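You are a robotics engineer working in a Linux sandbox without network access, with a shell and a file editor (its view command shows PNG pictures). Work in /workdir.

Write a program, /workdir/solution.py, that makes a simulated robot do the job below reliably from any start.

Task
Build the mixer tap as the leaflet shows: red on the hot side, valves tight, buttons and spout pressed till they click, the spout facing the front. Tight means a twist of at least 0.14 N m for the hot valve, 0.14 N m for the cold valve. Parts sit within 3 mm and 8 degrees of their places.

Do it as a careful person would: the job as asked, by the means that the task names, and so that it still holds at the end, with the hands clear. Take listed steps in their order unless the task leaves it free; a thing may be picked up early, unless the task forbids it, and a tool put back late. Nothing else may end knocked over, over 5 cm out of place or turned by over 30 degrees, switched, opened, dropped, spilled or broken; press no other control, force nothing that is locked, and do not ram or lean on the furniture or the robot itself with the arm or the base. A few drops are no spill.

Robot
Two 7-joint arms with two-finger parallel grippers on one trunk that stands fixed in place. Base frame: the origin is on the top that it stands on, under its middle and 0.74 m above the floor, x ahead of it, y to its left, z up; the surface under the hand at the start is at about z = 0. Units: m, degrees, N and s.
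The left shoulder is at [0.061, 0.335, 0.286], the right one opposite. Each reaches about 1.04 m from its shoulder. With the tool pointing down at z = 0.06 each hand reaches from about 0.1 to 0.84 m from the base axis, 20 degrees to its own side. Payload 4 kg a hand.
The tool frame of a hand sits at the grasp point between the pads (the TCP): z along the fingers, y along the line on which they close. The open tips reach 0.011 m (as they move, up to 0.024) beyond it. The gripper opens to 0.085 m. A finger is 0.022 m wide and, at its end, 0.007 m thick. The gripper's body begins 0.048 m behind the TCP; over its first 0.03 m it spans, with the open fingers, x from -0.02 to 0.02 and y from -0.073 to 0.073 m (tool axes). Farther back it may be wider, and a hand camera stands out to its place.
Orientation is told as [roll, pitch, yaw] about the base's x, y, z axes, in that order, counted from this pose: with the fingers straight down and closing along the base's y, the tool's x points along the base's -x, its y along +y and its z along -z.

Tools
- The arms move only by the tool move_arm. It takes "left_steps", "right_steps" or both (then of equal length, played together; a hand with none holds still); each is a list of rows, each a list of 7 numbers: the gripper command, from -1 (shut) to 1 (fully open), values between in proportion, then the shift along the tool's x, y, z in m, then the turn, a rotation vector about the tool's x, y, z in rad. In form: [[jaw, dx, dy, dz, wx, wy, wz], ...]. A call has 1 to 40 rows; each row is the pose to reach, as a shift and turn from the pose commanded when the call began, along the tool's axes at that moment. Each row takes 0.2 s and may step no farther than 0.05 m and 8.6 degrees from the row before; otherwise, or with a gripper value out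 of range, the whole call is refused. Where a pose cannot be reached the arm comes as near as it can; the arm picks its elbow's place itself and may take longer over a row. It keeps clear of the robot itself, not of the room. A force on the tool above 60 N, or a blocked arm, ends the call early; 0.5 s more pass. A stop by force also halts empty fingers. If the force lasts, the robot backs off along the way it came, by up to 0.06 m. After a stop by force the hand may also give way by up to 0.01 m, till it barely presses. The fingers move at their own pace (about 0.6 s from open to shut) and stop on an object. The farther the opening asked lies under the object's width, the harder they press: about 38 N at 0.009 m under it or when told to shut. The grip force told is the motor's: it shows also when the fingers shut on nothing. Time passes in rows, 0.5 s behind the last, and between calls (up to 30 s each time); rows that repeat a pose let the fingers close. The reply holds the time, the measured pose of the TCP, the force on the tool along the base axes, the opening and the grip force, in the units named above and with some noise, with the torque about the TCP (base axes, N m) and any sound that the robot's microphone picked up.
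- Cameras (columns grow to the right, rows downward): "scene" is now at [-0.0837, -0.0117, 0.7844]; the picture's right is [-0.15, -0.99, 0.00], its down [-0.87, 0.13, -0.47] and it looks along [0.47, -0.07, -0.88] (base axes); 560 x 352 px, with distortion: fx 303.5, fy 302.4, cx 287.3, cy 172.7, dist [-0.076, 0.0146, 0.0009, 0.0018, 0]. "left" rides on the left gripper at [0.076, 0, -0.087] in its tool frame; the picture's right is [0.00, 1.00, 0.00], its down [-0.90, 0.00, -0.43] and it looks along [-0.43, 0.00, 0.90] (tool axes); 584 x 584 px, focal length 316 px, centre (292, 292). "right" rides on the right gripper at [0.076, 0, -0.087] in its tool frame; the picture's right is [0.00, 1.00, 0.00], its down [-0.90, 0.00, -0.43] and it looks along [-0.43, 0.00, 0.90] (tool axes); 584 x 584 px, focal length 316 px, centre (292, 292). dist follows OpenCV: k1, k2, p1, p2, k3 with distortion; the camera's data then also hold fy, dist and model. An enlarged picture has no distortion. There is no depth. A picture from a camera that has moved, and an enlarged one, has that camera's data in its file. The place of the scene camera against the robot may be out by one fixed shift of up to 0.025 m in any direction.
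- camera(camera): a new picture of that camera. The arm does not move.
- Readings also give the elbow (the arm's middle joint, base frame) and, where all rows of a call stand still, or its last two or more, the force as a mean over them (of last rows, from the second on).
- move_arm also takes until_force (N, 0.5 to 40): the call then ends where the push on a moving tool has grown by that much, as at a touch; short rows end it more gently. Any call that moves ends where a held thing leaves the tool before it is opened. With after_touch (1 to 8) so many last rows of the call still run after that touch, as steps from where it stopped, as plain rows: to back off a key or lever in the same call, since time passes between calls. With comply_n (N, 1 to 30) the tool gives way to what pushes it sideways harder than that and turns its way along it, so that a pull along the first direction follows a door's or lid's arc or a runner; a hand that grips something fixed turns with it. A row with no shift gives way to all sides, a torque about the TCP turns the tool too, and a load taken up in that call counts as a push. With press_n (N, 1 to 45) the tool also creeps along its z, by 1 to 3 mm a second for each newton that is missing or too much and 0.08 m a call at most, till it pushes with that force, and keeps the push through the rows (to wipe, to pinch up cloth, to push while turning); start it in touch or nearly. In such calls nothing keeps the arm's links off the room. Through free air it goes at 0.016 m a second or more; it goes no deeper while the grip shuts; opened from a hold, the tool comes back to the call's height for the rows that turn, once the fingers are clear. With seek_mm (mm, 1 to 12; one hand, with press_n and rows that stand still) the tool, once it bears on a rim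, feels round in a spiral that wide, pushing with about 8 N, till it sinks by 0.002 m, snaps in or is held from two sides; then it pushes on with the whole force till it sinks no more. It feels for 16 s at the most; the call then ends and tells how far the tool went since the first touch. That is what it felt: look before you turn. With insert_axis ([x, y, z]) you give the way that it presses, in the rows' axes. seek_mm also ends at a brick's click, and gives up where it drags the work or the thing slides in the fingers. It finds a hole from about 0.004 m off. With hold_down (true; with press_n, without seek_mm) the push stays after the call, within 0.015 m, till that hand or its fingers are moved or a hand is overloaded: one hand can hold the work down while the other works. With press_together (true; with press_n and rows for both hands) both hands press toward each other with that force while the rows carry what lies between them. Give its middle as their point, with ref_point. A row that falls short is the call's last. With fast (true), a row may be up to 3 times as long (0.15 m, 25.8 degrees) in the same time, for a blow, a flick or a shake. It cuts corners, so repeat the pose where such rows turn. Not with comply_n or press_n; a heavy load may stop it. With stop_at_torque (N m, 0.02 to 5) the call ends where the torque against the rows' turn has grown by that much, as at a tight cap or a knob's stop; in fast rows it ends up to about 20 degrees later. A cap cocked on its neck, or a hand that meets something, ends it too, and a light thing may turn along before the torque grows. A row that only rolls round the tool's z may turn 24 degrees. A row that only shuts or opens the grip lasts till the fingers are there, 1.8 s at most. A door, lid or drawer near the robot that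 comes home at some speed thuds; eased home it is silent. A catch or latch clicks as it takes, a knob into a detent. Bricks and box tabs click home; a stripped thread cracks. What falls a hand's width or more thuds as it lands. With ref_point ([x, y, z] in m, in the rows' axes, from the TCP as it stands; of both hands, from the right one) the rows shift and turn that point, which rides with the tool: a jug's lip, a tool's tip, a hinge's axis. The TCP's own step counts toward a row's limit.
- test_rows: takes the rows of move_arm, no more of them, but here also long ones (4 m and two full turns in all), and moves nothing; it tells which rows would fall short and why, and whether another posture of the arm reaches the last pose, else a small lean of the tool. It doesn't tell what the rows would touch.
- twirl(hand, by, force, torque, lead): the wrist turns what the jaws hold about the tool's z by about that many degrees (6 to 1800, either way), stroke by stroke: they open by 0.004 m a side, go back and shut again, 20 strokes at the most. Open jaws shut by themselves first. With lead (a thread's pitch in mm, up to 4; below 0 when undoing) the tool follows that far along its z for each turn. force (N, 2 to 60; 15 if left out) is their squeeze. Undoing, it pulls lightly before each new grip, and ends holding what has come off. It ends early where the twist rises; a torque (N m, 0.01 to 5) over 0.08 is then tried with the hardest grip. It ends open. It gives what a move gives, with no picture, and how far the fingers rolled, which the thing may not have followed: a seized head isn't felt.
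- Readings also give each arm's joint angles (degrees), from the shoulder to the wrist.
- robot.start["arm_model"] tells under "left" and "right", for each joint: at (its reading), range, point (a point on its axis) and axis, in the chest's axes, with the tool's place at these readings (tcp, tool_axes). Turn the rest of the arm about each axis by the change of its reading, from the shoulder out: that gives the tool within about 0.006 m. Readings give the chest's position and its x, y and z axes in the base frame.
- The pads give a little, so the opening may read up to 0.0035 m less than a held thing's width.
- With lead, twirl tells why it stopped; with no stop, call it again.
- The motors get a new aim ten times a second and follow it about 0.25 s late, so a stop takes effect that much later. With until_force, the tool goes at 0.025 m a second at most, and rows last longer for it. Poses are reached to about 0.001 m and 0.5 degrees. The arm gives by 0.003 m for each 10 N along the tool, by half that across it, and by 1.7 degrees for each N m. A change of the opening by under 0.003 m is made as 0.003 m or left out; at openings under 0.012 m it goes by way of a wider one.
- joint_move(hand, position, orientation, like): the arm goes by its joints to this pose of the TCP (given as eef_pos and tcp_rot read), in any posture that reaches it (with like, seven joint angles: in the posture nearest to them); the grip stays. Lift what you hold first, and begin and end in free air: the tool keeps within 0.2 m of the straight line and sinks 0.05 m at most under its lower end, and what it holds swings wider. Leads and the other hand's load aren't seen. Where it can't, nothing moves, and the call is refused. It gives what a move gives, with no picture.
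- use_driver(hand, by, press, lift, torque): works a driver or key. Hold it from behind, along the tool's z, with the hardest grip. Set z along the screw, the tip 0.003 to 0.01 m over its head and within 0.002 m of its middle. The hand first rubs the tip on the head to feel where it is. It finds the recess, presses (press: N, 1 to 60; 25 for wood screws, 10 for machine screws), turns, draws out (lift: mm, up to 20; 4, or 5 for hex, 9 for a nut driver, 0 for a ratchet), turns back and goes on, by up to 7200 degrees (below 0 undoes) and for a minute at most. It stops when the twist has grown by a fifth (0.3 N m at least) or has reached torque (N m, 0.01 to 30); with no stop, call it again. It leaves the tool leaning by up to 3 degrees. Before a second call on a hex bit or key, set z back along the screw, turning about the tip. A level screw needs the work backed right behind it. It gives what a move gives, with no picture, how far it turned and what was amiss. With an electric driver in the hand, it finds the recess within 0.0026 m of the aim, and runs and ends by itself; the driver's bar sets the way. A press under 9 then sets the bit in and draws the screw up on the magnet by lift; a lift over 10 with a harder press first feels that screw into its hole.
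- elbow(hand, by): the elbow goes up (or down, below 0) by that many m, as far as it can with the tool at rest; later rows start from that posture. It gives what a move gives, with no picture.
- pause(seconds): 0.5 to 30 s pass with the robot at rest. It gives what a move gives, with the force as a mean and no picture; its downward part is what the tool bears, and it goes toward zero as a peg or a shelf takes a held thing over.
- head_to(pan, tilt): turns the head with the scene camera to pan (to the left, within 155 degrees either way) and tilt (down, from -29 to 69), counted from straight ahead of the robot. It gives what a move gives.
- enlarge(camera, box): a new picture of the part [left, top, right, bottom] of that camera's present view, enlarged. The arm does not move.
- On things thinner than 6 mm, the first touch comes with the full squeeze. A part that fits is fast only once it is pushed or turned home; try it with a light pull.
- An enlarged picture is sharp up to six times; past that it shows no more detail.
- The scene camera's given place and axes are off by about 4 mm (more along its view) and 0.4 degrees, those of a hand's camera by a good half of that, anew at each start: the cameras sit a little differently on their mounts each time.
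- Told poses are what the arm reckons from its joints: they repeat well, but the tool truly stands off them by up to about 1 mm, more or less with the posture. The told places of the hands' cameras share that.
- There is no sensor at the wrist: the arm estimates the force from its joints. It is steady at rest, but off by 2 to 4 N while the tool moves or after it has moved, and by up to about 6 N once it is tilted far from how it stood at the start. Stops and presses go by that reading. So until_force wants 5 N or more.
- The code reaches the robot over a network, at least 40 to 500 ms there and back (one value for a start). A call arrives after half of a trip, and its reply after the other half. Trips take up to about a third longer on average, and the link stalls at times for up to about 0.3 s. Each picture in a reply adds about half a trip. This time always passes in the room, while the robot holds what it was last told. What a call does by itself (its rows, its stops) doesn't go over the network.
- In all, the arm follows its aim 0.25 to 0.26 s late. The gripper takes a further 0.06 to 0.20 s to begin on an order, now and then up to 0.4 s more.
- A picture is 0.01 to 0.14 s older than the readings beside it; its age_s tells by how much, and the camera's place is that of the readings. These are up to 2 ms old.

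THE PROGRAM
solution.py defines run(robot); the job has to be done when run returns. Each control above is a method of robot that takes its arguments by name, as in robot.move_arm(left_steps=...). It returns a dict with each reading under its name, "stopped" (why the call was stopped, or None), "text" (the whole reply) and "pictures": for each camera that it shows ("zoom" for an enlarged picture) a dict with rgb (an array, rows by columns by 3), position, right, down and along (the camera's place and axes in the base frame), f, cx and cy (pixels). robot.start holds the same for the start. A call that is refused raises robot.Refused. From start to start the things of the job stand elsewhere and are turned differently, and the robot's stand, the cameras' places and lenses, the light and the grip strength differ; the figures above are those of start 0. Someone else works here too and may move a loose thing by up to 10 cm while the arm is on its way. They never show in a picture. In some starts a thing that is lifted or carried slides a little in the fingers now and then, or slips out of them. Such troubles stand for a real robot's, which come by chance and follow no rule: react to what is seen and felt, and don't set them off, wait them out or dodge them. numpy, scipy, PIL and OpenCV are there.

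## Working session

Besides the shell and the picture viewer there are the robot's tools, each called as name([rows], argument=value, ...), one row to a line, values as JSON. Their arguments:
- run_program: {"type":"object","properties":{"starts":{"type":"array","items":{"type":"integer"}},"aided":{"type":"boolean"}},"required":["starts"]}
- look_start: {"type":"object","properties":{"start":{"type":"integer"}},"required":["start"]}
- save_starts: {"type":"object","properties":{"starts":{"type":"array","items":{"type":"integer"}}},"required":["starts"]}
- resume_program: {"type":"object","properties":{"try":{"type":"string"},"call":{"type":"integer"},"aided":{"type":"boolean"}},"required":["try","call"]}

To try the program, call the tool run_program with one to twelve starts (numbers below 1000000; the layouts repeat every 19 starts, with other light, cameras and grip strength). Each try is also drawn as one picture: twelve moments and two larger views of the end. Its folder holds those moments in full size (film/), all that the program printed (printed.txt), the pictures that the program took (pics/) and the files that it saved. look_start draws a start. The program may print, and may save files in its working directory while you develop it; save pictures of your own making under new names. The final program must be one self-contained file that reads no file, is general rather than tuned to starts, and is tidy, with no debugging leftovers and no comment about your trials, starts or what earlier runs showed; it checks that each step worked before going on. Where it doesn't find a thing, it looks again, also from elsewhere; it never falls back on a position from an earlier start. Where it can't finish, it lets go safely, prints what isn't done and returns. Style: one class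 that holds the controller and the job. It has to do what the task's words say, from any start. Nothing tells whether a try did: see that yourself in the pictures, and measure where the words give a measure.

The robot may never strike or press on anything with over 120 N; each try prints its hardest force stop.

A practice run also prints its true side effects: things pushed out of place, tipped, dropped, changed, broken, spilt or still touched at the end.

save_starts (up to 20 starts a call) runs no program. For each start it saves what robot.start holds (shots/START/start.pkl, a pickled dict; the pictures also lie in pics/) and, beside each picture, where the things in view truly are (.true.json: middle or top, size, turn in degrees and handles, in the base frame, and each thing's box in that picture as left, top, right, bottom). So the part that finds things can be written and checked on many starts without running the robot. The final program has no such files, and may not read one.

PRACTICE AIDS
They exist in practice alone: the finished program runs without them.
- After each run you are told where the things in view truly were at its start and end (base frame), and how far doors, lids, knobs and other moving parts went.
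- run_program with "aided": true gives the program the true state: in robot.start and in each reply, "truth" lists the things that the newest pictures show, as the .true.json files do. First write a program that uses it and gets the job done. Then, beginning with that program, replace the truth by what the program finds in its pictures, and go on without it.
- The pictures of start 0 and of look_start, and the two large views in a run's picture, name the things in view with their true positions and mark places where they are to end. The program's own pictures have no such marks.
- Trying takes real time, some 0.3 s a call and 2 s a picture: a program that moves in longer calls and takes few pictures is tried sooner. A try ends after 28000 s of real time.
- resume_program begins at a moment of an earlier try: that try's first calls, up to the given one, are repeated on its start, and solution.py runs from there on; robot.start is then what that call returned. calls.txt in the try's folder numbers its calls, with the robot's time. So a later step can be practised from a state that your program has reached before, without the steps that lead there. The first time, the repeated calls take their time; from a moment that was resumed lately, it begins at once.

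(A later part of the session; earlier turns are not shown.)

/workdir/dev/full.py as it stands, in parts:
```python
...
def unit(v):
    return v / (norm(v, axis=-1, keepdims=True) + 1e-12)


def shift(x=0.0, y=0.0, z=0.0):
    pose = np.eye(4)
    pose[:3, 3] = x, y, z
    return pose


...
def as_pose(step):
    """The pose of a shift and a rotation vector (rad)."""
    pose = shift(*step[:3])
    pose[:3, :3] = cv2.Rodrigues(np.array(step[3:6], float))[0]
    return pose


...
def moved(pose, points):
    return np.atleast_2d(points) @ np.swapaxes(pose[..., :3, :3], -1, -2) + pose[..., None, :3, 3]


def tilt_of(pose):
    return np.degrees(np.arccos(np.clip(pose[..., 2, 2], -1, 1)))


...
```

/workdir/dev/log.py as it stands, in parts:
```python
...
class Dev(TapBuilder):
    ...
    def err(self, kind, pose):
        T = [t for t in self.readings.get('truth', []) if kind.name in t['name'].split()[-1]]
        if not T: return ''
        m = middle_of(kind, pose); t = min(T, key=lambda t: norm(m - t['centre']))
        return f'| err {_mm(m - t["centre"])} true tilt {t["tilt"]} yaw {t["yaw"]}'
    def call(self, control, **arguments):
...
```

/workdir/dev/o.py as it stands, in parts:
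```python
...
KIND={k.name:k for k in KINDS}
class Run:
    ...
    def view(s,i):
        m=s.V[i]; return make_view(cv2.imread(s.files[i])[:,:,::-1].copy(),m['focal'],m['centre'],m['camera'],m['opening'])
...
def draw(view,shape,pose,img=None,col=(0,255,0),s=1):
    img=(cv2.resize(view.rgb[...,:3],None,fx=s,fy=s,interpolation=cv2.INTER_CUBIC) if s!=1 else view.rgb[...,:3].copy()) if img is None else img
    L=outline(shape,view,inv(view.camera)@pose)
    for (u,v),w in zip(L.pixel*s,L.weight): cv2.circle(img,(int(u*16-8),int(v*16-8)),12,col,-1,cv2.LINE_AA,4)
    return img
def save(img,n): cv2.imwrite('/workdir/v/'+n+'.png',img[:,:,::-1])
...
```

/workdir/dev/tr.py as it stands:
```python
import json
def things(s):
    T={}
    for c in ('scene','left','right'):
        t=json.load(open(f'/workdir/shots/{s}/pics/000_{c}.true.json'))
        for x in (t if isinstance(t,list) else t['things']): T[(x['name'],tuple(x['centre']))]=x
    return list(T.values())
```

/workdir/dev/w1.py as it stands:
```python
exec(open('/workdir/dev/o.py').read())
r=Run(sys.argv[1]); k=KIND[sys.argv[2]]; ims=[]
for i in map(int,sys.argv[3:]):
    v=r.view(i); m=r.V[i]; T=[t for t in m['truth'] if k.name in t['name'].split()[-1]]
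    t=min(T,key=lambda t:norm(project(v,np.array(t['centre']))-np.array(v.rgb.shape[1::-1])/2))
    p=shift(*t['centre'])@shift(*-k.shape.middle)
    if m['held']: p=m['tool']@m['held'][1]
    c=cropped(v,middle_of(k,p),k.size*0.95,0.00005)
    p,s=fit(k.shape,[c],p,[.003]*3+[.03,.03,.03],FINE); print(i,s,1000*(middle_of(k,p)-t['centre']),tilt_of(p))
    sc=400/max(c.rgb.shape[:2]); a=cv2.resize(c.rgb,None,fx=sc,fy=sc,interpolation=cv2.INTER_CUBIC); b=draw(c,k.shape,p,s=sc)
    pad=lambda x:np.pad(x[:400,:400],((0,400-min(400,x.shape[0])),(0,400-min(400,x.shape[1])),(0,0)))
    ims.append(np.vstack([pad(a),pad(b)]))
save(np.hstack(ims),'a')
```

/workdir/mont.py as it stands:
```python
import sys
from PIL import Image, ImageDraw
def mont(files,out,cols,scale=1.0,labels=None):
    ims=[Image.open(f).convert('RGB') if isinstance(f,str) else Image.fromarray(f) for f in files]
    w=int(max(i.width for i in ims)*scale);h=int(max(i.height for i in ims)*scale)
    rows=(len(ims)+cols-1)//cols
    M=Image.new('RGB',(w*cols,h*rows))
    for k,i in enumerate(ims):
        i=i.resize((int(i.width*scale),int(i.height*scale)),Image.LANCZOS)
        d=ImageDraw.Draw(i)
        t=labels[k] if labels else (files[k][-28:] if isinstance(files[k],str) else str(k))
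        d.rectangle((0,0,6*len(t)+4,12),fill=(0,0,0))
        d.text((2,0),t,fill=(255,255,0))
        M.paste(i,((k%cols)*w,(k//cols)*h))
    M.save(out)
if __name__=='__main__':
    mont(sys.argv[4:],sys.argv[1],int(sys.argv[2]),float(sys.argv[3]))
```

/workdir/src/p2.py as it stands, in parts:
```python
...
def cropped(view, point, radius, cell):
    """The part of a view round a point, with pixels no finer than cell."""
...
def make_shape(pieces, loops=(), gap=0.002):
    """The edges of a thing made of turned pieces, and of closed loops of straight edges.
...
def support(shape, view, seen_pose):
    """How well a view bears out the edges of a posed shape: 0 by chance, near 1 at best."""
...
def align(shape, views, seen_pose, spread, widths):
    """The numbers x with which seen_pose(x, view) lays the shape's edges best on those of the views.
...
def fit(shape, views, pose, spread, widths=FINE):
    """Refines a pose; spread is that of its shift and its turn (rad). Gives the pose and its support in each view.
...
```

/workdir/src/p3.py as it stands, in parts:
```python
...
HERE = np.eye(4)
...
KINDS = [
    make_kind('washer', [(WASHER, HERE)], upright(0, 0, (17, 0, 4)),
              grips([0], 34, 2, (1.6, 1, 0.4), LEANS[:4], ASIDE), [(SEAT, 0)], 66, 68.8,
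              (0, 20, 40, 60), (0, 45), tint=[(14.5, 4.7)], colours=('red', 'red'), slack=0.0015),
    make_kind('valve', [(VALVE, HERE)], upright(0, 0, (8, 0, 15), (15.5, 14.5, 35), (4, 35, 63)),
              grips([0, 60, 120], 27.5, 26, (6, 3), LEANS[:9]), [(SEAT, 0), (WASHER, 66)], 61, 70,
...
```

```bash
cd /workdir; sed -n 5,112p runs/012_start8/log.txt | cut -c1-170 | sed 's/true tilt/tt/; s/ yaw.*//; s/  */ /g'
```

```text
[ 69.3 c41 cpu15] search
 look#18x1 washer seen 0.90 [289.8 275.1 21. ] t0.0 h-0 | err [-0.2 0.1 0. ] tt 0
[ 99.6 c46 cpu16] grasped washer left lean -10 cost 15.0 opening 0.0332 tool [292.5 272.2 44.3] t9.9 h135
 hold#19 moved 3.4 seen [0.71, 0.46, 0.62, 0.71] d [-0.4 0.1 -1.8] tilt 5.4 spin -0.0 | err [-0.5 0.2 -0.5] tt 6
hot washer: it cannot be set down as it is held
[ 106.0 c51 cpu16] == hot washer
hot washer: it cannot be set down as it is held
[ 107.0 c52 cpu16] set_down
 hold#20 moved 0.3 seen [0.71, 0.53, 0.63, 0.71] d [-0. -0.3 -0.1] tilt 0.1 spin 0.0 | err [-0. 0. -0.1] tt 0
[ 117.0 c58 cpu16] touch 7 short by [0.5 0. 3.5]
[ 120.0 c60 cpu16] == hot washer
 look#21x1 washer seen 0.90 [290.2 275.5 21. ] t0.0 h-0 | err [0.2 0.5 0. ] tt 0
[ 128.0 c64 cpu17] grasped washer left lean -10 cost 15.0 opening 0.0328 tool [292.1 273.7 43.4] t10.3 h135
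 hold#22 moved 2.3 seen [0.71, 0.46, 0.65, 0.7] d [-0.3 -0.3 -1.4] tilt 3.0 spin -0.0 | err [-0.1 -0.2 0.4] tt 3
 place#23 [0.86] [-0.2 0. ]
 hold#24 moved 0.3 seen [0.72, 0.4, 0.42, 0.51] d [ 0.1 -0.2 0.2] tilt 0.1 spin 0.0 | err [-0.1 -0.1 0.5] tt 0
 gap 1.8 [ 1.3 -0.1] [3.0, -1.1, -0.9]
 gap 1.8 [ 1.1 -0.4] [4.1, -0.9, -0.7]
[ 153.7 c76 cpu17] stopped move_arm stopped in row 5 (left hand): it sank and bears again, or is held from two sides; the comm
[ 153.7 c76 cpu17] {'press_n': 10, 'seek_mm': 3} went [ 0.9 -0.2 -0.2] 2.0 [0.17, 0.07, 0.05]
 gap 1.7 [ 1.4 -0.7] [0.8, -0.7, -1.5]
hot washer: it does not go onto its place
[ 159.5 c77 cpu17] == hot washer
hot washer: it cannot be set down as it is held
[ 160.5 c78 cpu17] set_down
 hold#25 moved 0.0 seen [0.72, 0.64, 0.52, 0.72] d [-0. 0. -0.] tilt 0.1 spin -0.0 | err [-0.4 -0. -0.2] tt 0
[ 170.3 c84 cpu17] touch 7 short by [-0.2 0.2 5.9]
[ 173.2 c86 cpu17] == hot washer
 look#26x1 washer seen 0.88 [290.1 276. 22.4] t6.2 h-1 | err [0. 0.2 0.4] tt 6
 look#27x1 washer seen 0.89 [290.4 276. 22.9] t6.3 h-0 | err [0.3 0.2 0.9] tt 6
 look#27x2 washer seen 0.89 [289.9 276.2 22.1] t6.1 h-1 | err [-0.2 0.4 0. ] tt 6
[ 184.6 c93 cpu18] grasped washer left lean -10 cost 15.0 opening 0.034 tool [292.6 276.8 45.6] t7.1 h149
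 hold#28 moved 0.7 seen [0.77, 0.58, 0.73, 0.77] d [ 0.1 -0.2 -0.3] tilt 1.4 spin -0.0 | err [0.1 0.1 0.2] tt 1
 place#29 [0.83] [ 0.1 -0. ]
 hold#30 moved 0.3 seen [0.77, 0.56, 0.73, 0.77] d [-0.1 -0.1 -0.2] tilt 0.1 spin 0.0 | err [-0.8 0.6 -0.5] tt 0
 gap -0.4 [-0.6 -0. ] [1.2, -0.6, 3.8]
 look#31x1 washer seen 0.83 [315.1 165.9 66.8] t0.0 h-15 | err [ 0.1 -0.1 0.8] tt 0
[ 200.7 c106 cpu19] done hot washer [ 0.2 -0.3 0.6] t0.0 h-15
[ 200.7 c106 cpu19] == cold washer
 look#32x1 washer seen 0.85 [290. -94.6 21. ] t0.0 h-0 | err [-0. 0.4 0. ] tt 0
[ 219.2 c112 cpu19] grasped washer right lean 0 cost 0.0 opening 0.034 tool [290.2 -94.5 44.4] t0.4 h-90
 hold#33 moved 2.2 seen [0.79, 0.79, 0.59, 0.79] d [ 0.1 -0.2 -1. ] tilt 3.7 spin -0.0 | err [ 0. 0.5 -0.2] tt 4
 place#34 [0.93] [ 0.2 -0.2]
 hold#35 moved 0.3 seen [0.76, 0.76, 0.59, 0.74] d [-0. 0.2 -0.2] tilt 0.1 spin 0.0 | err [-0.2 0.9 -0.3] tt 1
 gap 2.1 [0.2 0.7] [-0.1, -0.9, 1.6]
 gap 2.1 [0.3 0.8] [-0.4, -0.6, 1.3]
[ 251.2 c124 cpu20] {'press_n': 10, 'seek_mm': 3} went [-2.4 -1.5 -1.4] 0.4 [0.18, 0.17, 0.13]
 gap 0.7 [-2.1 -0.7] [2.8, 0.9, 9.7]
 look#36x1 washer seen 0.84 [314. 14.5 67.1] t0.0 h-0 | err [-0. 1.5 1.1] tt 0
[ 254.6 c127 cpu20] done cold washer [-1.7 -0.2 1.1] t0.0 h0
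[ 254.6 c127 cpu20] == cold valve
 look#37x1 valve seen 0.72 [365.4 -93.8 14.5] t0.0 h-0 | err [0.4 1.2 0. ] tt 0
 look#38x1 valve seen 0.70 [365.2 -93.8 14.5] t0.0 h-0 | err [0.2 1.2 0. ] tt 0
 look#38x2 valve seen 0.69 [365.3 -93.8 14.5] t0.0 h-0 | err [0.3 1.2 0. ] tt 0
[ 267.9 c135 cpu21] grasped valve right lean 0 cost 0.0 opening 0.0276 tool [365. -93.7 58.2] t0.3 h-120
 hold#39 moved 0.8 seen [0.65, 0.58, 0.65, 0.49] d [-0.2 -0.6 0.4] tilt 0.4 spin -0.0 | err [0.7 1.3 0.8] tt 0
 place#40 [0.61] [-0.4 -0.1]
 hold#41 moved 0.3 seen [0.57, 0.58, 0.59, 0.54] d [-0.2 -0. 0. ] tilt 0.1 spin 0.0 | err [0.1 0.8 0.3] tt 1
 gap 0.0 [0.1 0.6] [0.0, 0.4, -0.6]
[ 344.4 c146 cpu21] fingers rolled: 940.0
[ 369.9 c147 cpu21] fingers rolled: 120.0
[ 369.9 c147 cpu21] stopped twirl the twist at the wrist rose to the torque asked for
[ 376.7 c150 cpu21] stopped move_arm stopped in row 8 (right hand): the torque grew by the amount asked; the commanded pose is 
[ 376.7 c150 cpu21] {'stop_at_torque': 0.3} went [-0.2 0. 0. ] 10.4 [-0.09, 0.09, -0.02]
 look#42x1 valve seen 0.63 [316.1 14.9 57. ] t0.0 h-0 | err [1.1 0.9 0.5] tt 0
[ 379.7 c153 cpu22] done cold valve [0.8 0.4 0.5] t0.0 h0
[ 379.7 c153 cpu22] == hot valve
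 look#43x1 valve seen 0.76 [364.6 275. 14.5] t0.0 h-0 | err [-0.4 -0. 0. ] tt 0
[ 401.5 c160 cpu22] grasped valve left lean 0 cost 0.0 opening 0.0276 tool [364.7 275.4 58.5] t0.4 h60
 hold#44 moved 0.6 seen [0.68, 0.68, 0.67, 0.54] d [-0.2 -0.2 0.4] tilt 0.2 spin -0.0 | err [-0.3 0.3 0. ] tt 0
 place#45 [0.87] [-0.3 -0.1]
 hold#46 moved 0.3 seen [0.68, 0.64, 0.61, 0.32] d [ 0.2 0.2 -0.1] tilt 0.3 spin -0.0 | err [-0.3 -0.5 0.6] tt 0
 gap -0.4 [-0.3 -0.4] [-0.6, -0.2, -0.3]
[ 477.0 c171 cpu23] fingers rolled: 870.0
[ 512.7 c172 cpu23] fingers rolled: 193.0
[ 512.7 c172 cpu23] stopped twirl the twist at the wrist rose to the torque asked for
[ 517.3 c175 cpu23] stopped move_arm stopped in row 3 (left hand): the torque grew by the amount asked; the commanded pose is n
[ 517.3 c175 cpu23] {'stop_at_torque': 0.3} went [-0.1 0.1 0. ] 1.6 [0.41, 0.13, 0.01]
 look#47x1 valve seen 0.70 [315.2 166. 56.3] t0.0 h-0 | err [ 0.2 0. -0.2] tt 0
[ 520.5 c178 cpu23] done hot valve [ 0.6 -0.1 -0.3] t0.0 h-0
[ 520.5 c178 cpu23] == hot cover
 look#48x1 cover seen 0.74 [362.6 365.3 19. ] t2.0 h-0 | err [ 1. -2.4 6.5] tt 0
 look#49x1 cover seen 0.68 [363. 364.7 20.3] t2.4 h-0 | err [ 1.5 -3.2 7.7] tt 0
 look#49x2 cover seen 0.67 [362.7 365.1 19.3] t2.2 h-0 | err [ 1.2 -2.6 6.8] tt 0
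[ 535.9 c186 cpu24] grasped cover left lean 0 cost 0.0 opening 0.046 tool [363.2 363.3 58.3] t2.2 h120
 hold#50 moved 2.3 seen [0.61, 0.32, 0.61, 0.59] d [0.2 0.3 2.1] tilt 0.3 spin 0.0 | err [-0.8 -3.4 5.2] tt 2
 place#51 [0.82] [0.4 0.2]
 hold#52 moved 0.2 seen [0.59, 0.31, 0.6, 0.6] d [ 0.1 0. -0.1] tilt 0.2 spin 0.0 | err [-1.2 -2.7 5. ] tt 2
 gap 32.3 [ 0.1 -0.1] [0.0, 0.0, 2.5]
[ 558.2 c198 cpu24] stopped move_arm stopped in row 5 (left hand): it sank and bears again, or is held from two sides; the comm
[ 558.2 c198 cpu24] {'press_n': 10, 'seek_mm': 3} went [ -1.7 -3.8 -27.4] 0.7 [0.08, 0.03, 0.17]
 gap 4.9 [-1.3 -3.7] [-0.3, -0.4, 0.4]
hot cover: it does not go onto its place
[ 564.8 c199 cpu24] == hot cover
 hold#53 moved 0.7 seen [0.58, 0.27, 0.59, 0.58] d [-0.1 -0. 0. ] tilt 1.2 spin -0.0 | err [-0.8 -3.4 5.4] tt 1
 place#54 [0.82] [ 0.2 -0.3]
 hold#55 moved 2.5 seen [0.62, 0.61, 0.3, 0.67] d [ 1.4 -0.1 -1.9] tilt 0.3 spin 0.0 | err [-0.1 -4.1 6.8] tt 2
 hold#56 moved 2.2 seen [0.61, 0.61, 0.3, 0.6] d [-1.4 0.1 1.6] tilt 0.1 spin -0.0 | err [-0. -2.7 5.8] tt 2
 hold#57 moved 0.1 seen [0.61, 0.6, 0.6, 0.29] d [ 0. -0. 0.1] tilt 0.0 spin 0.0 | err [ 0.1 -3.2 5.6] tt 2
 gap 32.0 [ 0.8 -1.3] [1.6, -2.1, -0.7]
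 gap 30.8 [ 0.3 -2. ] [1.1, -4.1, -1.0]
[ 590.3 c217 cpu25] stopped move_arm stopped in row 5 (left hand): it sank and bears again, or is held from two sides; the comm
[ 590.3 c217 cpu25] {'press_n': 10, 'seek_mm': 3} went [ -0.2 -2. -25.3] 1.3 [-0.03, 0.12, 0.09]
 gap 5.5 [ 0.1 -3.1] [1.3, 1.4, 0.4]
hot cover: it does not go onto its place
[ 596.9 c218 cpu25] set_down
 hold#58 moved 0.8 seen [0.59, 0.59, 0.59, 0.55] d [ 0. -0.1 -0.1] tilt 1.3 spin 0.0 | err [ 1.7 -2.5 5.5] tt 1
[ 608.0 c224 cpu25] touch 7 short by [-0.4 -0.3 1.9]
```

```bash
cd /workdir; cut -c1-210 runs/008_start12/printed.txt | head -70; tail -25 dev/e7.py | cut -c1-260
```

```text
[ 54.6  13.8  46.8 124.6 -71.9  64.3 125.9]
1 ok 2.6 dq 34.0 [ 48.  10.  39. 126. -68.  63.  92.] [46.0, 9.1, 36.6, 126.8, -67.5, 61.7, 92.1]
2 ok 2.5 dq 34.0 [ 42.   7.  31. 126. -64.  61.  58.] [43.0, 6.1, 32.1, 127.5, -63.8, 60.3, 57.9]
3 ok 2.4 dq 34.0 [ 36.   4.  23. 127. -60.  59.  24.] [38.3, 3.3, 26.4, 128.3, -60.6, 59.2, 24.8]
4 ok 2.5 dq 35.0 [ 30.   1.  16. 128. -57.  57. -10.] [38.9, 0.0, 25.6, 129.3, -56.7, 57.5, -9.0]
5 ok 2.5 dq 35.0 [ 23.  -3.   8. 129. -53.  56. -44.] [24.7, -2.9, 9.4, 129.4, -52.5, 55.8, -44.0]
6 ok 2.5 dq 34.0 [ 17.  -6.   0. 130. -49.  54. -78.] [16.4, -5.9, -0.1, 130.2, -49.3, 54.0, -77.3]
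back half ok 5.9 dq 101.0 [ 36.   4.  23. 127. -60.  59.  24.] [34.1, 3.2, 21.8, 128.2, -60.2, 58.8, 24.2]
back ok 5.9 dq 102.0 [ 55.  14.  47. 125. -72.  64. 126.] [51.4, 11.5, 42.2, 125.9, -70.5, 61.8, 125.0]
half ok 6.0 dq 101.0 [ 36.   4.  23. 127. -60.  59.  24.] [40.8, 3.3, 29.2, 128.3, -60.4, 59.6, 24.8]
rest ok 5.9 dq 103.0 [ 17.  -6.   0. 130. -49.  54. -78.] [17.0, -6.0, 0.2, 130.3, -49.1, 53.8, -77.5]
all back REFUSED [ 55.  14.  47. 125. -72.  64. 126.] it found no way there; nothing moved
all ok 0.8 dq 0.0 [ 17.  -6.   0. 130. -49.  54. -78.] [17.0, -6.0, 0.2, 130.3, -49.1, 53.9, -77.5]
S=np.array([0.06,0.33,0.285])
def fk(h,q):
    q=np.atleast_2d(q); m=np.array([1,1 if h=='left' else -1,1.])
    U=Rot.from_euler('ZYZ',q[:,:3]*[-1,1,1],degrees=True).as_matrix(); F=U@Rot.from_euler('y',q[:,3:4],degrees=True).as_matrix(); T=F@Rot.from_euler('ZYZ',q[:,4:]+[0,0,180],degrees=True).as_matrix()
    E=S+.4208*U[:,:,2]; W=E+.3143*F[:,:,2]; P=W+.3095*T[:,:,2]
    return (P*m)[0],(T*m[:,None]*m)[0]
def run(robot):
    b=B(robot); h='right'; b.jaw[h]=-1
    p0,Ra=b.pos(h),b.R(h); q0=np.array(b.last['right_joint angles']); print(q0)
    def jm(tag,q):
        t=b.last['clock']; p,R=fk(h,q); qq=np.array(b.last['right_joint angles'])
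        try: b.up(robot.joint_move(hand=h,position=[float(x) for x in p],orientation=[float(x) for x in R2rpy(R)],like=[float(x) for x in q]))
        except robot.Refused as e: print(tag,'REFUSED',np.round(q),e); return False
        print(tag,'ok',round(b.last['clock']-t,1),'dq',np.round(abs(q-qq).max()),np.round(q),b.last['right_joint angles']); return True
    q1=np.array([17,-6,0,130,-49,54,-78.])
    for k in range(1,7): jm(k,q0+(q1-q0)*k/6)
    jm('back half',(q0+q1)/2); jm('back',q0); jm('half',(q0+q1)/2); jm('rest',q1); jm('all back',q0); jm('all',q1)
    b.up(robot.head_to(pan=0,tilt=69)); b.zoom('scene',[0,0,560,352],'full')
```

```bash
cd /workdir; export OPENBLAS_NUM_THREADS=1; grep -h "cover" runs/012_start0/log.txt runs/012_start16/log.txt | grep "look" | cut -c1-150 | head -20; python3 dev/w1.py 012_start8 cover 48 50 52 58
```

```text
      look#42x1 cover seen 0.83 [335.5 341.   21.6] t21.7 h53 | err [-0.1  3.7 12.4] true tilt 23 yaw -148.0
      look#43x1 cover seen 0.74 [336.9 342.7  16.1] t24.7 h102 | err [1.4 6.5 6.5] true tilt 23 yaw -148.0
      look#43x2 cover seen 0.60 [335.  337.6   9.1] t24.0 h102 | err [-0.8  1.1 -0.4] true tilt 23 yaw -148.0
      look#44x1 cover seen 0.79 [336.5 343.2  16.1] t25.5 h78 | err [1.  7.3 6.3] true tilt 23 yaw -148.0
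      look#44x3 cover seen 0.64 [334.8 338.1  10.6] t24.3 h80 | err [-0.8  1.8  1. ] true tilt 23 yaw -148.0
      look#61x1 cover seen 0.73 [337.1 336.3  18.5] t20.6 h80 | err [ 0.3 -1.4  9.5] true tilt 23 yaw -157.0
      look#62x1 cover seen 0.73 [338.9 338.2  17.7] t21.5 h80 | err [2.6 0.8 8.5] true tilt 23 yaw -157.0
      look#62x2 cover seen 0.60 [336.7 337.2   9.7] t21.7 h81 | err [-0.3 -0.1  0.5] true tilt 23 yaw -157.0
      look#63x1 cover seen 0.79 [338.4 338.7  16.4] t21.5 h80 | err [2.  1.3 7.3] true tilt 23 yaw -157.0
      look#63x3 cover seen 0.60 [336.1 337.8   9.1] t21.6 h78 | err [-0.6  0.4 -0.1] true tilt 23 yaw -157.0
      look#80x1 cover seen 0.71 [335.3 336.6  18. ] t20.0 h102 | err [-1.6 -1.4  9. ] true tilt 22 yaw -157.0
      look#81x1 cover seen 0.72 [337.2 338.1  17.9] t20.5 h102 | err [0.5 0.3 9. ] true tilt 22 yaw -157.0
      look#81x2 cover seen 0.61 [335.9 338.1  10. ] t20.9 h102 | err [-1.1  0.4  1. ] true tilt 22 yaw -157.0
      look#82x1 cover seen 0.78 [337.1 338.3  17.7] t20.7 h102 | err [0.4 0.6 8.6] true tilt 22 yaw -157.0
      look#82x3 cover seen 0.64 [335.4 338.6   8.4] t20.8 h100 | err [-1.5  1.  -0.7] true tilt 22 yaw -157.0
      look#88x1 cover seen 0.58 [261.7  64.7  56.2] t2.4 h-0 | err [-3.9 -2.   7.7] true tilt 0 yaw 134.0
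      look#89x1 cover seen 0.62 [267.9  64.2  57.8] t2.2 h-0 | err [ 3.7 -2.1  9.3] true tilt 0 yaw 134.0
      look#89x2 cover seen 0.47 [263.7  66.2  47.1] t0.0 h4 | err [-1.3  0.2 -1.4] true tilt 0 yaw 134.0
      look#90x1 cover seen 0.72 [262.5  64.6  62. ] t1.3 h-0 | err [-2.7 -1.9 13.4] true tilt 0 yaw 134.0
      look#90x2 cover seen 0.51 [263.7  66.2  48.2] t0.0 h-2 | err [-1.3  0.2 -0.3] true tilt 0 yaw 134.0
48 [0.7400540667582198] [ 0.91 -2.16  5.94] 1.584512927843691
50 [0.718140507187492] [-0.82 -3.44  5.11] 0.35355541294289766
52 [0.7057980643021443] [-1.23 -2.67  4.59] 0.4314489282258129
58 [0.6817276623858604] [ 1.6  -2.48  4.85] 3.4003661276289185
```

View /workdir/v/a.png

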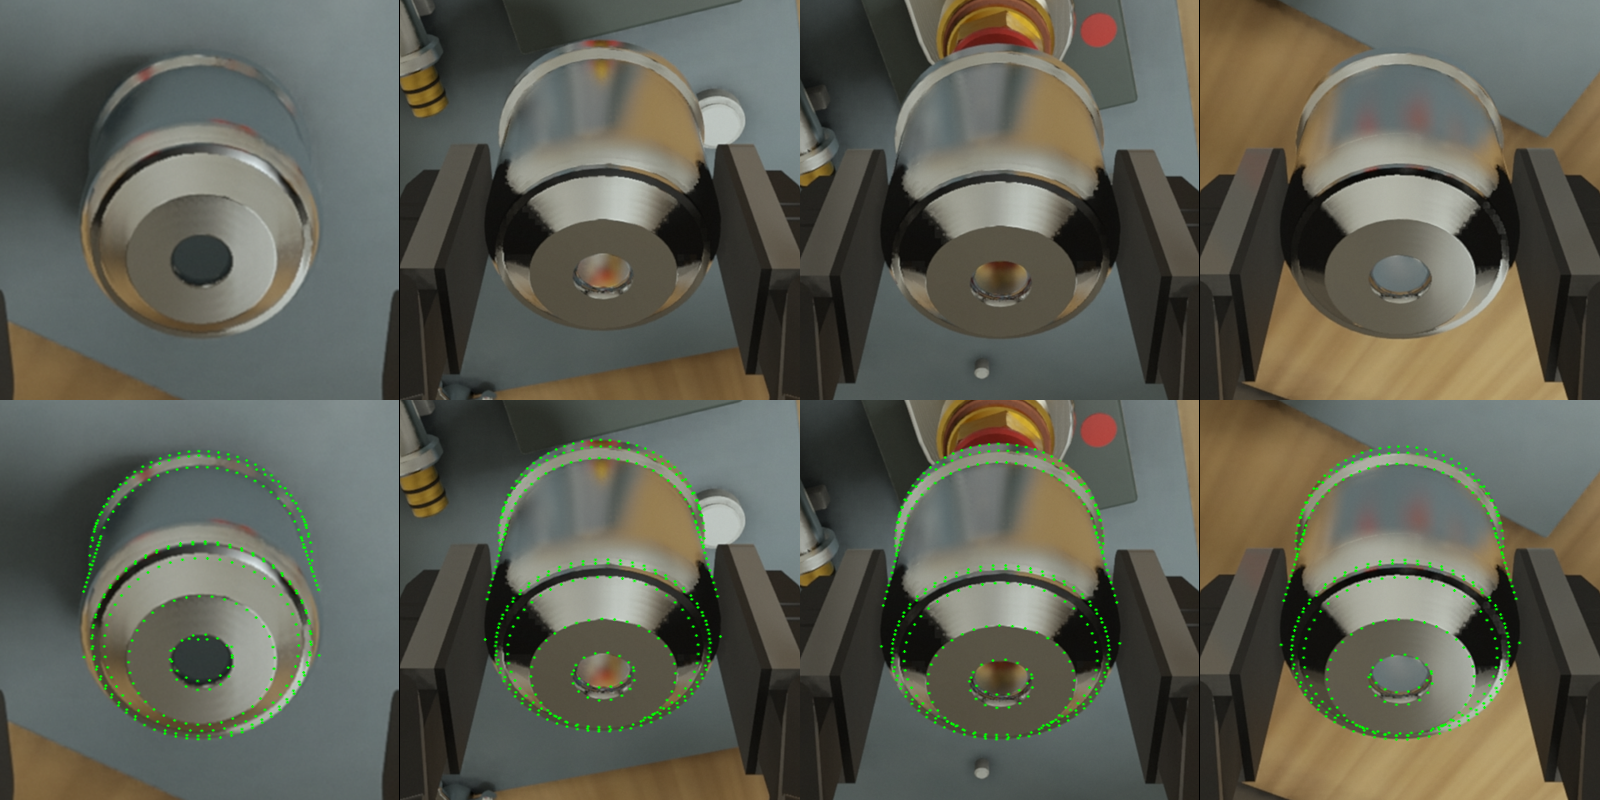

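```bash
cd /workdir; export OPENBLAS_NUM_THREADS=1; cat > /tmp/q.py <<'E'
exec(open('/workdir/dev/o.py').read())
for t in true_things(8): print(t['name'],t['size'],t['centre'][2],t.get('foot_top_z'))
for k in KINDS: print(k.name,1000*np.ptp(k.shape.hull,axis=0),1000*k.shape.middle)
E
python3 /tmp/q.py; grep -l "twirl\|torque" runs/00[2-7]*/calls.txt; grep -h -i "nip\|twirl\|torque" runs/00[2-7]*/printed.txt | cut -c1-240 | head -30
```

```text
fibre washer [0.034, 0.034, 0.004] 0.023 [0.021, 0.025]
valve cover [0.047, 0.047, 0.047] 0.036 [0.012, 0.059]
cross handle [0.057, 0.057, 0.018] 0.021 [0.012, 0.03]
fibre washer [0.034, 0.034, 0.004] 0.023 [0.021, 0.025]
valve cover [0.047, 0.047, 0.047] 0.036 [0.012, 0.059]
cross handle [0.057, 0.057, 0.018] 0.021 [0.012, 0.03]
spout ring [0.048, 0.048, 0.014] 0.019 [0.012, 0.026]
hot valve [0.03, 0.03, 0.063] 0.046 [0.014, 0.077]
hot button [0.021, 0.021, 0.012] 0.018 [0.012, 0.024]
cold valve [0.03, 0.03, 0.063] 0.046 [0.014, 0.077]
cold button [0.021, 0.021, 0.012] 0.018 [0.012, 0.024]
spout [0.027, 0.114, 0.19] 0.03 [0.016, 0.044]
tap leaflet [0.42, 0.193, 0.265] 0.133 [0.0, 0.265]
tap body [0.25, 0.09, 0.066] 0.045 [0.012, 0.078]
tap parts board [0.68, 0.26, 0.028] 0.014 [0.0, 0.028]
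washer [33.97 33.99  4.  ] [0.01 0.   2.  ]
valve [29.83 29.92 63.  ] [ 0.02  0.   31.5 ]
cover [46.46 46.99 47.  ] [ 0.01  0.   23.5 ]
handle [57. 57. 18.] [0. 0. 9.]
button [21. 21. 12.] [0. 0. 6.]
ring [47.98 47.99 14.  ] [0.01 0.   7.  ]
spout [110.54  25.69 185.29] [-43.15   0.    93.04]
runs/004_start5/calls.txt
runs/005_start11/calls.txt
runs/005_start8/calls.txt
runs/005_start9/calls.txt
runs/006_start11/calls.txt
runs/006_start6/calls.txt
twirl left t 137.1 [0.3161, 0.1159, 0.1036] [0.2, -0.2, 0.2] F [-0.2, 0.3, 0.9] M [-0.24, 0.08, 0.16] op 0.0416 0.1 stop None J [0.2, 34.8, -55.9, 122.8, 42.7, 44.7, 95.8]
twirl left t 176.8 [0.3147, 0.1157, 0.1025] [-0.4, -0.4, 64.0] F [-0.4, 1.8, 0.5] M [-0.34, -0.09, -0.01] op 0.0412 0.1 stop the twist at the wrist rose to the torque asked for J [12.4, 27.4, -37.0, 123.6, 28.3, 37.0, 46.6]
      ['fingers rolled: 335.0', 'strokes: 5', 'stopped: the twist at the wrist rose to the torque asked for']
twirl l 121.0 [0.314, 0.1167, 0.1012] [0.5, 0.5, -89.7] F [-1.0, -1.0, -0.1] op 0.0416 0.2 J [-7, 47, -74, 123, 58, 58, 169]
twirl l 134.5 [0.3141, 0.1656, 0.1004] [1.0, -0.1, -90.0] F [1.6, 0.2, -1.3] op 0.0412 0.1 J [-17, 45, -76, 129, 59, 55, 173]
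twirl l 124.9 [0.3147, 0.0155, 0.0997] [-0.8, -0.4, -90.3] F [0.1, 0.0, 1.1] op 0.0417 0.0 J [9, 50, -67, 110, 54, 60, 170]
twirl l 120.2 [0.3139, 0.1161, 0.1007] [0.5, 0.6, -90.7] F [0.2, -0.5, -0.2] op 0.0416 0.0 J [-7, 47, -74, 123, 57, 58, 170]
twirl l 143.9 [0.3137, 0.1157, 0.1005] [0.4, -0.4, 2.6] F [0.6, -0.9, 0.9] op 0.0411 0.0 J [3, 33, -51, 123, 40, 42, 96]
      ['fingers rolled: 71.0', 'strokes: 3', 'stopped: the twist at the wrist rose to the torque asked for']
twirl l 128.1 [0.3153, 0.1155, 0.1005] [0.3, 0.1, -89.8] F [-0.9, -0.7, 0.1] op 0.0411 0.1 J [-7, 47, -73, 123, 57, 57, 171]
twirl l 152.4 [0.3147, 0.116, 0.1001] [0.0, -0.1, 3.9] F [-1.4, 0.2, 0.0] op 0.0411 0.2 J [3, 33, -51, 123, 40, 42, 96]
      ['fingers rolled: 71.0', 'strokes: 3', 'stopped: the twist at the wrist rose to the torque asked for']
```

```bash
cd /workdir; cat > dev/tune.py <<'E'
exec(open('/workdir/dev/o.py').read())
ANCHOR={'washer':2,'valve':31.5,'cover':23.5,'handle':9,'button':6,'ring':7}
def data(name,runs,most=36):
    k=KIND[name]; D=[]; a=np.array([0,0,ANCHOR[name]/1000])
    for n in runs:
        r=Run(n)
        for i,m in enumerate(r.V):
            if m.get('found',[0])[0]!=name or m['found'][2]<0.42: continue
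            p=m['found'][1].copy(); T=[t for t in m['truth'] if name in t['name'].split()[-1]]
            if not T: continue
            t=min(T,key=lambda t:norm(moved(p,a)[0]-t['centre']))
            if norm(moved(p,a)[0]-t['centre'])>0.016 or abs(tilt_of(p)-t['tilt'])>8: continue
            O=[t['centre'] for t in true_things(r.start) if t['name']=='tap body'][0]
            p[:3,3]+=t['centre']-moved(p,a)[0]+np.r_[m['bench'][:2,3]-O[:2],m['bench'][2,3]]
            D.append((r,i,p,bool(m['held'])))
    D=[D[i] for i in np.unique(np.linspace(0,len(D)-1,most).astype(int))]
    out=[]
    for r,i,p,h in D:
        v=cropped(r.view(i),moved(p,a)[0],k.size+0.003,k.cell/3); v.rgb=v.rgb.copy(); out.append(Record(view=v,true=p,pose=p,held=h,tag=(r.d[-9:],i)))
    return out,a
def refit(shape,d,a,widths,sig=0.0004):
    pivot=shift(*moved(d.true,a)[0]); local=inv(pivot)@d.true; sp=inv(d.view.camera)@pivot; x0=getattr(d,'x',np.zeros(6))
    f=lambda x,v: sp@as_pose(x+x0*[1,1,1,1,1,1])@local
    ray=unit(pivot[:3,3]-d.view.camera[:3,3]); B=np.linalg.svd([ray])[2]
    g=lambda x,v: f(np.r_[x[:3]@B,x[3:]],v)
    x=align(shape,[d.view],g,[1e-6,.002,.002,.05,.05,.05],widths)
    return support(shape,d.view,g(x,d.view)),x0+np.r_[x[:3]@B,x[3:]]
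def total(shape,D,a,widths=(0.35,),keep=False):
    s=[]
    for d in D:
        v,x=refit(shape,d,a,widths); s.append(v)
        if keep: d.x=x
    return np.mean(s)
def mono(shape,D,a):
    e=[]
    for d in D:
        p=shift(*moved(d.true,a)[0])@as_pose(d.x)@shift(*-moved(d.true,a)[0])@d.true
        q,s=fit(shape,[d.view],p,[.02]*3+[.05]*3); ray=unit(moved(p,a)[0]-d.view.camera[:3,3]); e.append(1000*(moved(q,a)-moved(d.true,a))[0]@ray)
    e=np.array(e); h=np.array([d.held for d in D])
    return f'depth err held {e[h].mean():.2f}+-{e[h].std():.2f} free {e[~h].mean():.2f}+-{e[~h].std():.2f}'
def show(shape,D,a,idx):
    ims=[]
    for i in idx:
        d=D[i]; p=shift(*moved(d.true,a)[0])@as_pose(d.x)@shift(*-moved(d.true,a)[0])@d.true; c=d.view
        sc=400/max(c.rgb.shape[:2]); A=cv2.resize(c.rgb,None,fx=sc,fy=sc,interpolation=cv2.INTER_CUBIC); b=draw(c,shape,p,s=sc)
        pad=lambda x:np.pad(x[:400,:400],((0,400-min(400,x.shape[0])),(0,400-min(400,x.shape[1])),(0,0)))
        ims.append(np.vstack([pad(A),pad(b)]))
    save(np.hstack(ims),'a')
def tune(name,runs,build,P,steps=(0.4,0.2,0.1),scale=None):
    D,a=data(name,runs); P=dict(P); print(len(D),'views')
    best=total(build(P),D,a,(1.2,0.7,0.35),True); print('start',round(best,3),mono(build(P),D,a))
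    for st in steps:
        for rep in range(2):
            ch=0
            for key in P:
                for sg in (1,-1):
                    got=False
                    while True:
                        Q={**P,key:round(P[key]+sg*st,2)}; s=total(build(Q),D,a)
                        if s>best+0.0007: best,P,got=s,Q,True; ch+=1
                        else: break
                    if got: break
            total(build(P),D,a,(0.7,0.35),True); best=total(build(P),D,a)
            if not ch: break
        print(st,round(best,3),P,flush=True)
    print(mono(build(P),D,a)); return P,D,a
E
cat > dev/tu_cover.py <<'E'
exec(open('/workdir/dev/tune.py').read())
def build(P):
    g=Record(**P)
    return make_shape([([(g.ri,0),(g.rf,0),(g.rf,g.zf),(g.rb,g.zb),(g.rb,g.z1,0),(g.r2,g.z2,0),(g.r3,g.z3),(g.r3,g.z4),(g.r5,g.z5),(g.r6,g.H),(g.rh,g.H),(g.rh,g.zh,0.5),(g.ri,36,0)],HERE)])
R=['012_start8','012_start0','012_start16']
D,a=data('cover',R)
P0=dict(ri=19.7,rf=23.5,zf=3.8,rb=21.8,zb=6,z1=35,r2=21,z2=38,r3=18.7,z3=40.3,z4=41.3,r5=16.5,z5=42,r6=12,H=47,rh=5.2,zh=44)
res=[]
for sr,sz in product((1.04,1.06,1.08),(1,1.02,1.04,1.06)):
    P={k:round(v*(sr if k[0]=='r' else sz),1) for k,v in P0.items()}; s=total(build(P),D,a,(1.2,.7,.35)); res.append((s,sr,sz,P)); print(sr,sz,round(s,3),end='; ')
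P,D,a=tune('cover',R,build,max(res,key=lambda r:r[0])[3]); show(build(P),D,a,[0,3,len(D)//2,len(D)-1])
E
cat > dev/tu_wv.py <<'E'
exec(open('/workdir/dev/tune.py').read())
R=['012_start8','012_start0','012_start16']
def build(P):
    g=Record(**P)
    return make_shape([([(g.ri+g.ci,0,.3),(g.ro-g.co,0,.3),(g.ro,g.co),(g.ro,g.H-g.co),(g.ro-g.co,g.H,.5),(g.ri+g.ci,g.H,.5),(g.ri,g.H-g.ci),(g.ri,g.ci)],HERE)])
tune('washer',R,build,dict(ri=11.5,ro=17,ci=.7,co=.7,H=4),(0.2,0.1))
def build(P):
    g=Record(**P)
    return make_shape([([(0,0),(7,0,.5),(g.rt,1,.5),(g.rt,14.5,.5),(14.5,14.5,0),(g.rf,g.z1),(g.rf,g.z2),(14,18,0,0),(14,g.z3,0,0),(g.rc,g.z3),(g.rc,g.z4),(g.rd,g.z5),(g.rs,g.z5,.5),(g.rs,g.z6,.5),(g.re,g.H,.5),(0,g.H)],HERE)])
tune('valve',R,build,dict(rt=8,rf=15,z1=15,z2=17.5,z3=32,rc=13.75,z4=34.3,rd=13,z5=35,rs=4,z6=62,re=3,H=63),(0.4,0.2,0.1))
E
export OPENBLAS_NUM_THREADS=1; time (python3 dev/tu_cover.py > /tmp/c.txt 2>&1 & python3 dev/tu_wv.py; wait; cat /tmp/c.txt)
```

```text
33 views
start 0.785 depth err held -0.44+-0.42 free -0.75+-0.62
0.2 0.789 {'ri': 11.5, 'ro': 17, 'ci': 0.5, 'co': 0.5, 'H': 3.8}
0.1 0.789 {'ri': 11.5, 'ro': 17, 'ci': 0.5, 'co': 0.5, 'H': 3.8}
depth err held -0.14+-0.41 free -0.43+-0.68
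25 views
start 0.672 depth err held 0.93+-0.77 free -0.87+-0.40
0.4 0.775 {'rt': 7.2, 'rf': 15.0, 'z1': 16.2, 'z2': 15.9, 'z3': 32, 'rc': 13.75, 'z4': 32.3, 'rd': 13, 'z5': 35, 'rs': 4, 'z6': 62.4, 're': 3, 'H': 63.8}
0.2 0.796 {'rt': 7.2, 'rf': 14.8, 'z1': 16.2, 'z2': 15.9, 'z3': 32.2, 'rc': 13.95, 'z4': 32.5, 'rd': 13.2, 'z5': 35, 'rs': 4, 'z6': 62.4, 're': 3, 'H': 63.8}
0.1 0.798 {'rt': 7.2, 'rf': 14.8, 'z1': 16.2, 'z2': 15.9, 'z3': 32.3, 'rc': 13.95, 'z4': 32.5, 'rd': 13.1, 'z5': 35, 'rs': 4, 'z6': 62.4, 're': 3, 'H': 63.8}
depth err held 0.52+-0.50 free -0.77+-0.74
1.04 1 0.541; 1.04 1.02 0.586; 1.04 1.04 0.591; 1.04 1.06 0.576; 1.06 1 0.584; 1.06 1.02 0.582; 1.06 1.04 0.54; 1.06 1.06 0.522; 1.08 1 0.508; 1.08 1.02 0.478; 1.08 1.04 0.452; 1.08 1.06 0.437; 36 views
start 0.591 depth err held -0.25+-1.16 free 0.56+-2.87
0.4 0.725 {'ri': 20.1, 'rf': 24.4, 'zf': 4.8, 'rb': 22.7, 'zb': 7.0, 'z1': 36.4, 'r2': 21.8, 'z2': 39.5, 'r3': 19.4, 'z3': 43.1, 'z4': 43.0, 'r5': 18.0, 'z5': 43.7, 'r6': 12.9, 'H': 48.1, 'rh': 5.4, 'zh': 45.4}
0.2 0.729 {'ri': 20.1, 'rf': 24.4, 'zf': 4.8, 'rb': 22.7, 'zb': 7.0, 'z1': 36.4, 'r2': 21.8, 'z2': 39.5, 'r3': 19.4, 'z3': 43.1, 'z4': 43.0, 'r5': 18.2, 'z5': 43.7, 'r6': 12.7, 'H': 48.1, 'rh': 5.4, 'zh': 45.4}
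0.1 0.73 {'ri': 20.1, 'rf': 24.4, 'zf': 4.8, 'rb': 22.7, 'zb': 7.0, 'z1': 36.4, 'r2': 21.8, 'z2': 39.5, 'r3': 19.4, 'z3': 43.0, 'z4': 43.0, 'r5': 18.2, 'z5': 43.7, 'r6': 12.7, 'H': 48.1, 'rh': 5.4, 'zh': 45.4}
depth err held -0.12+-0.94 free 0.05+-0.68
real	1m17.258s
user	1m50.611s
sys	0m2.420s
```

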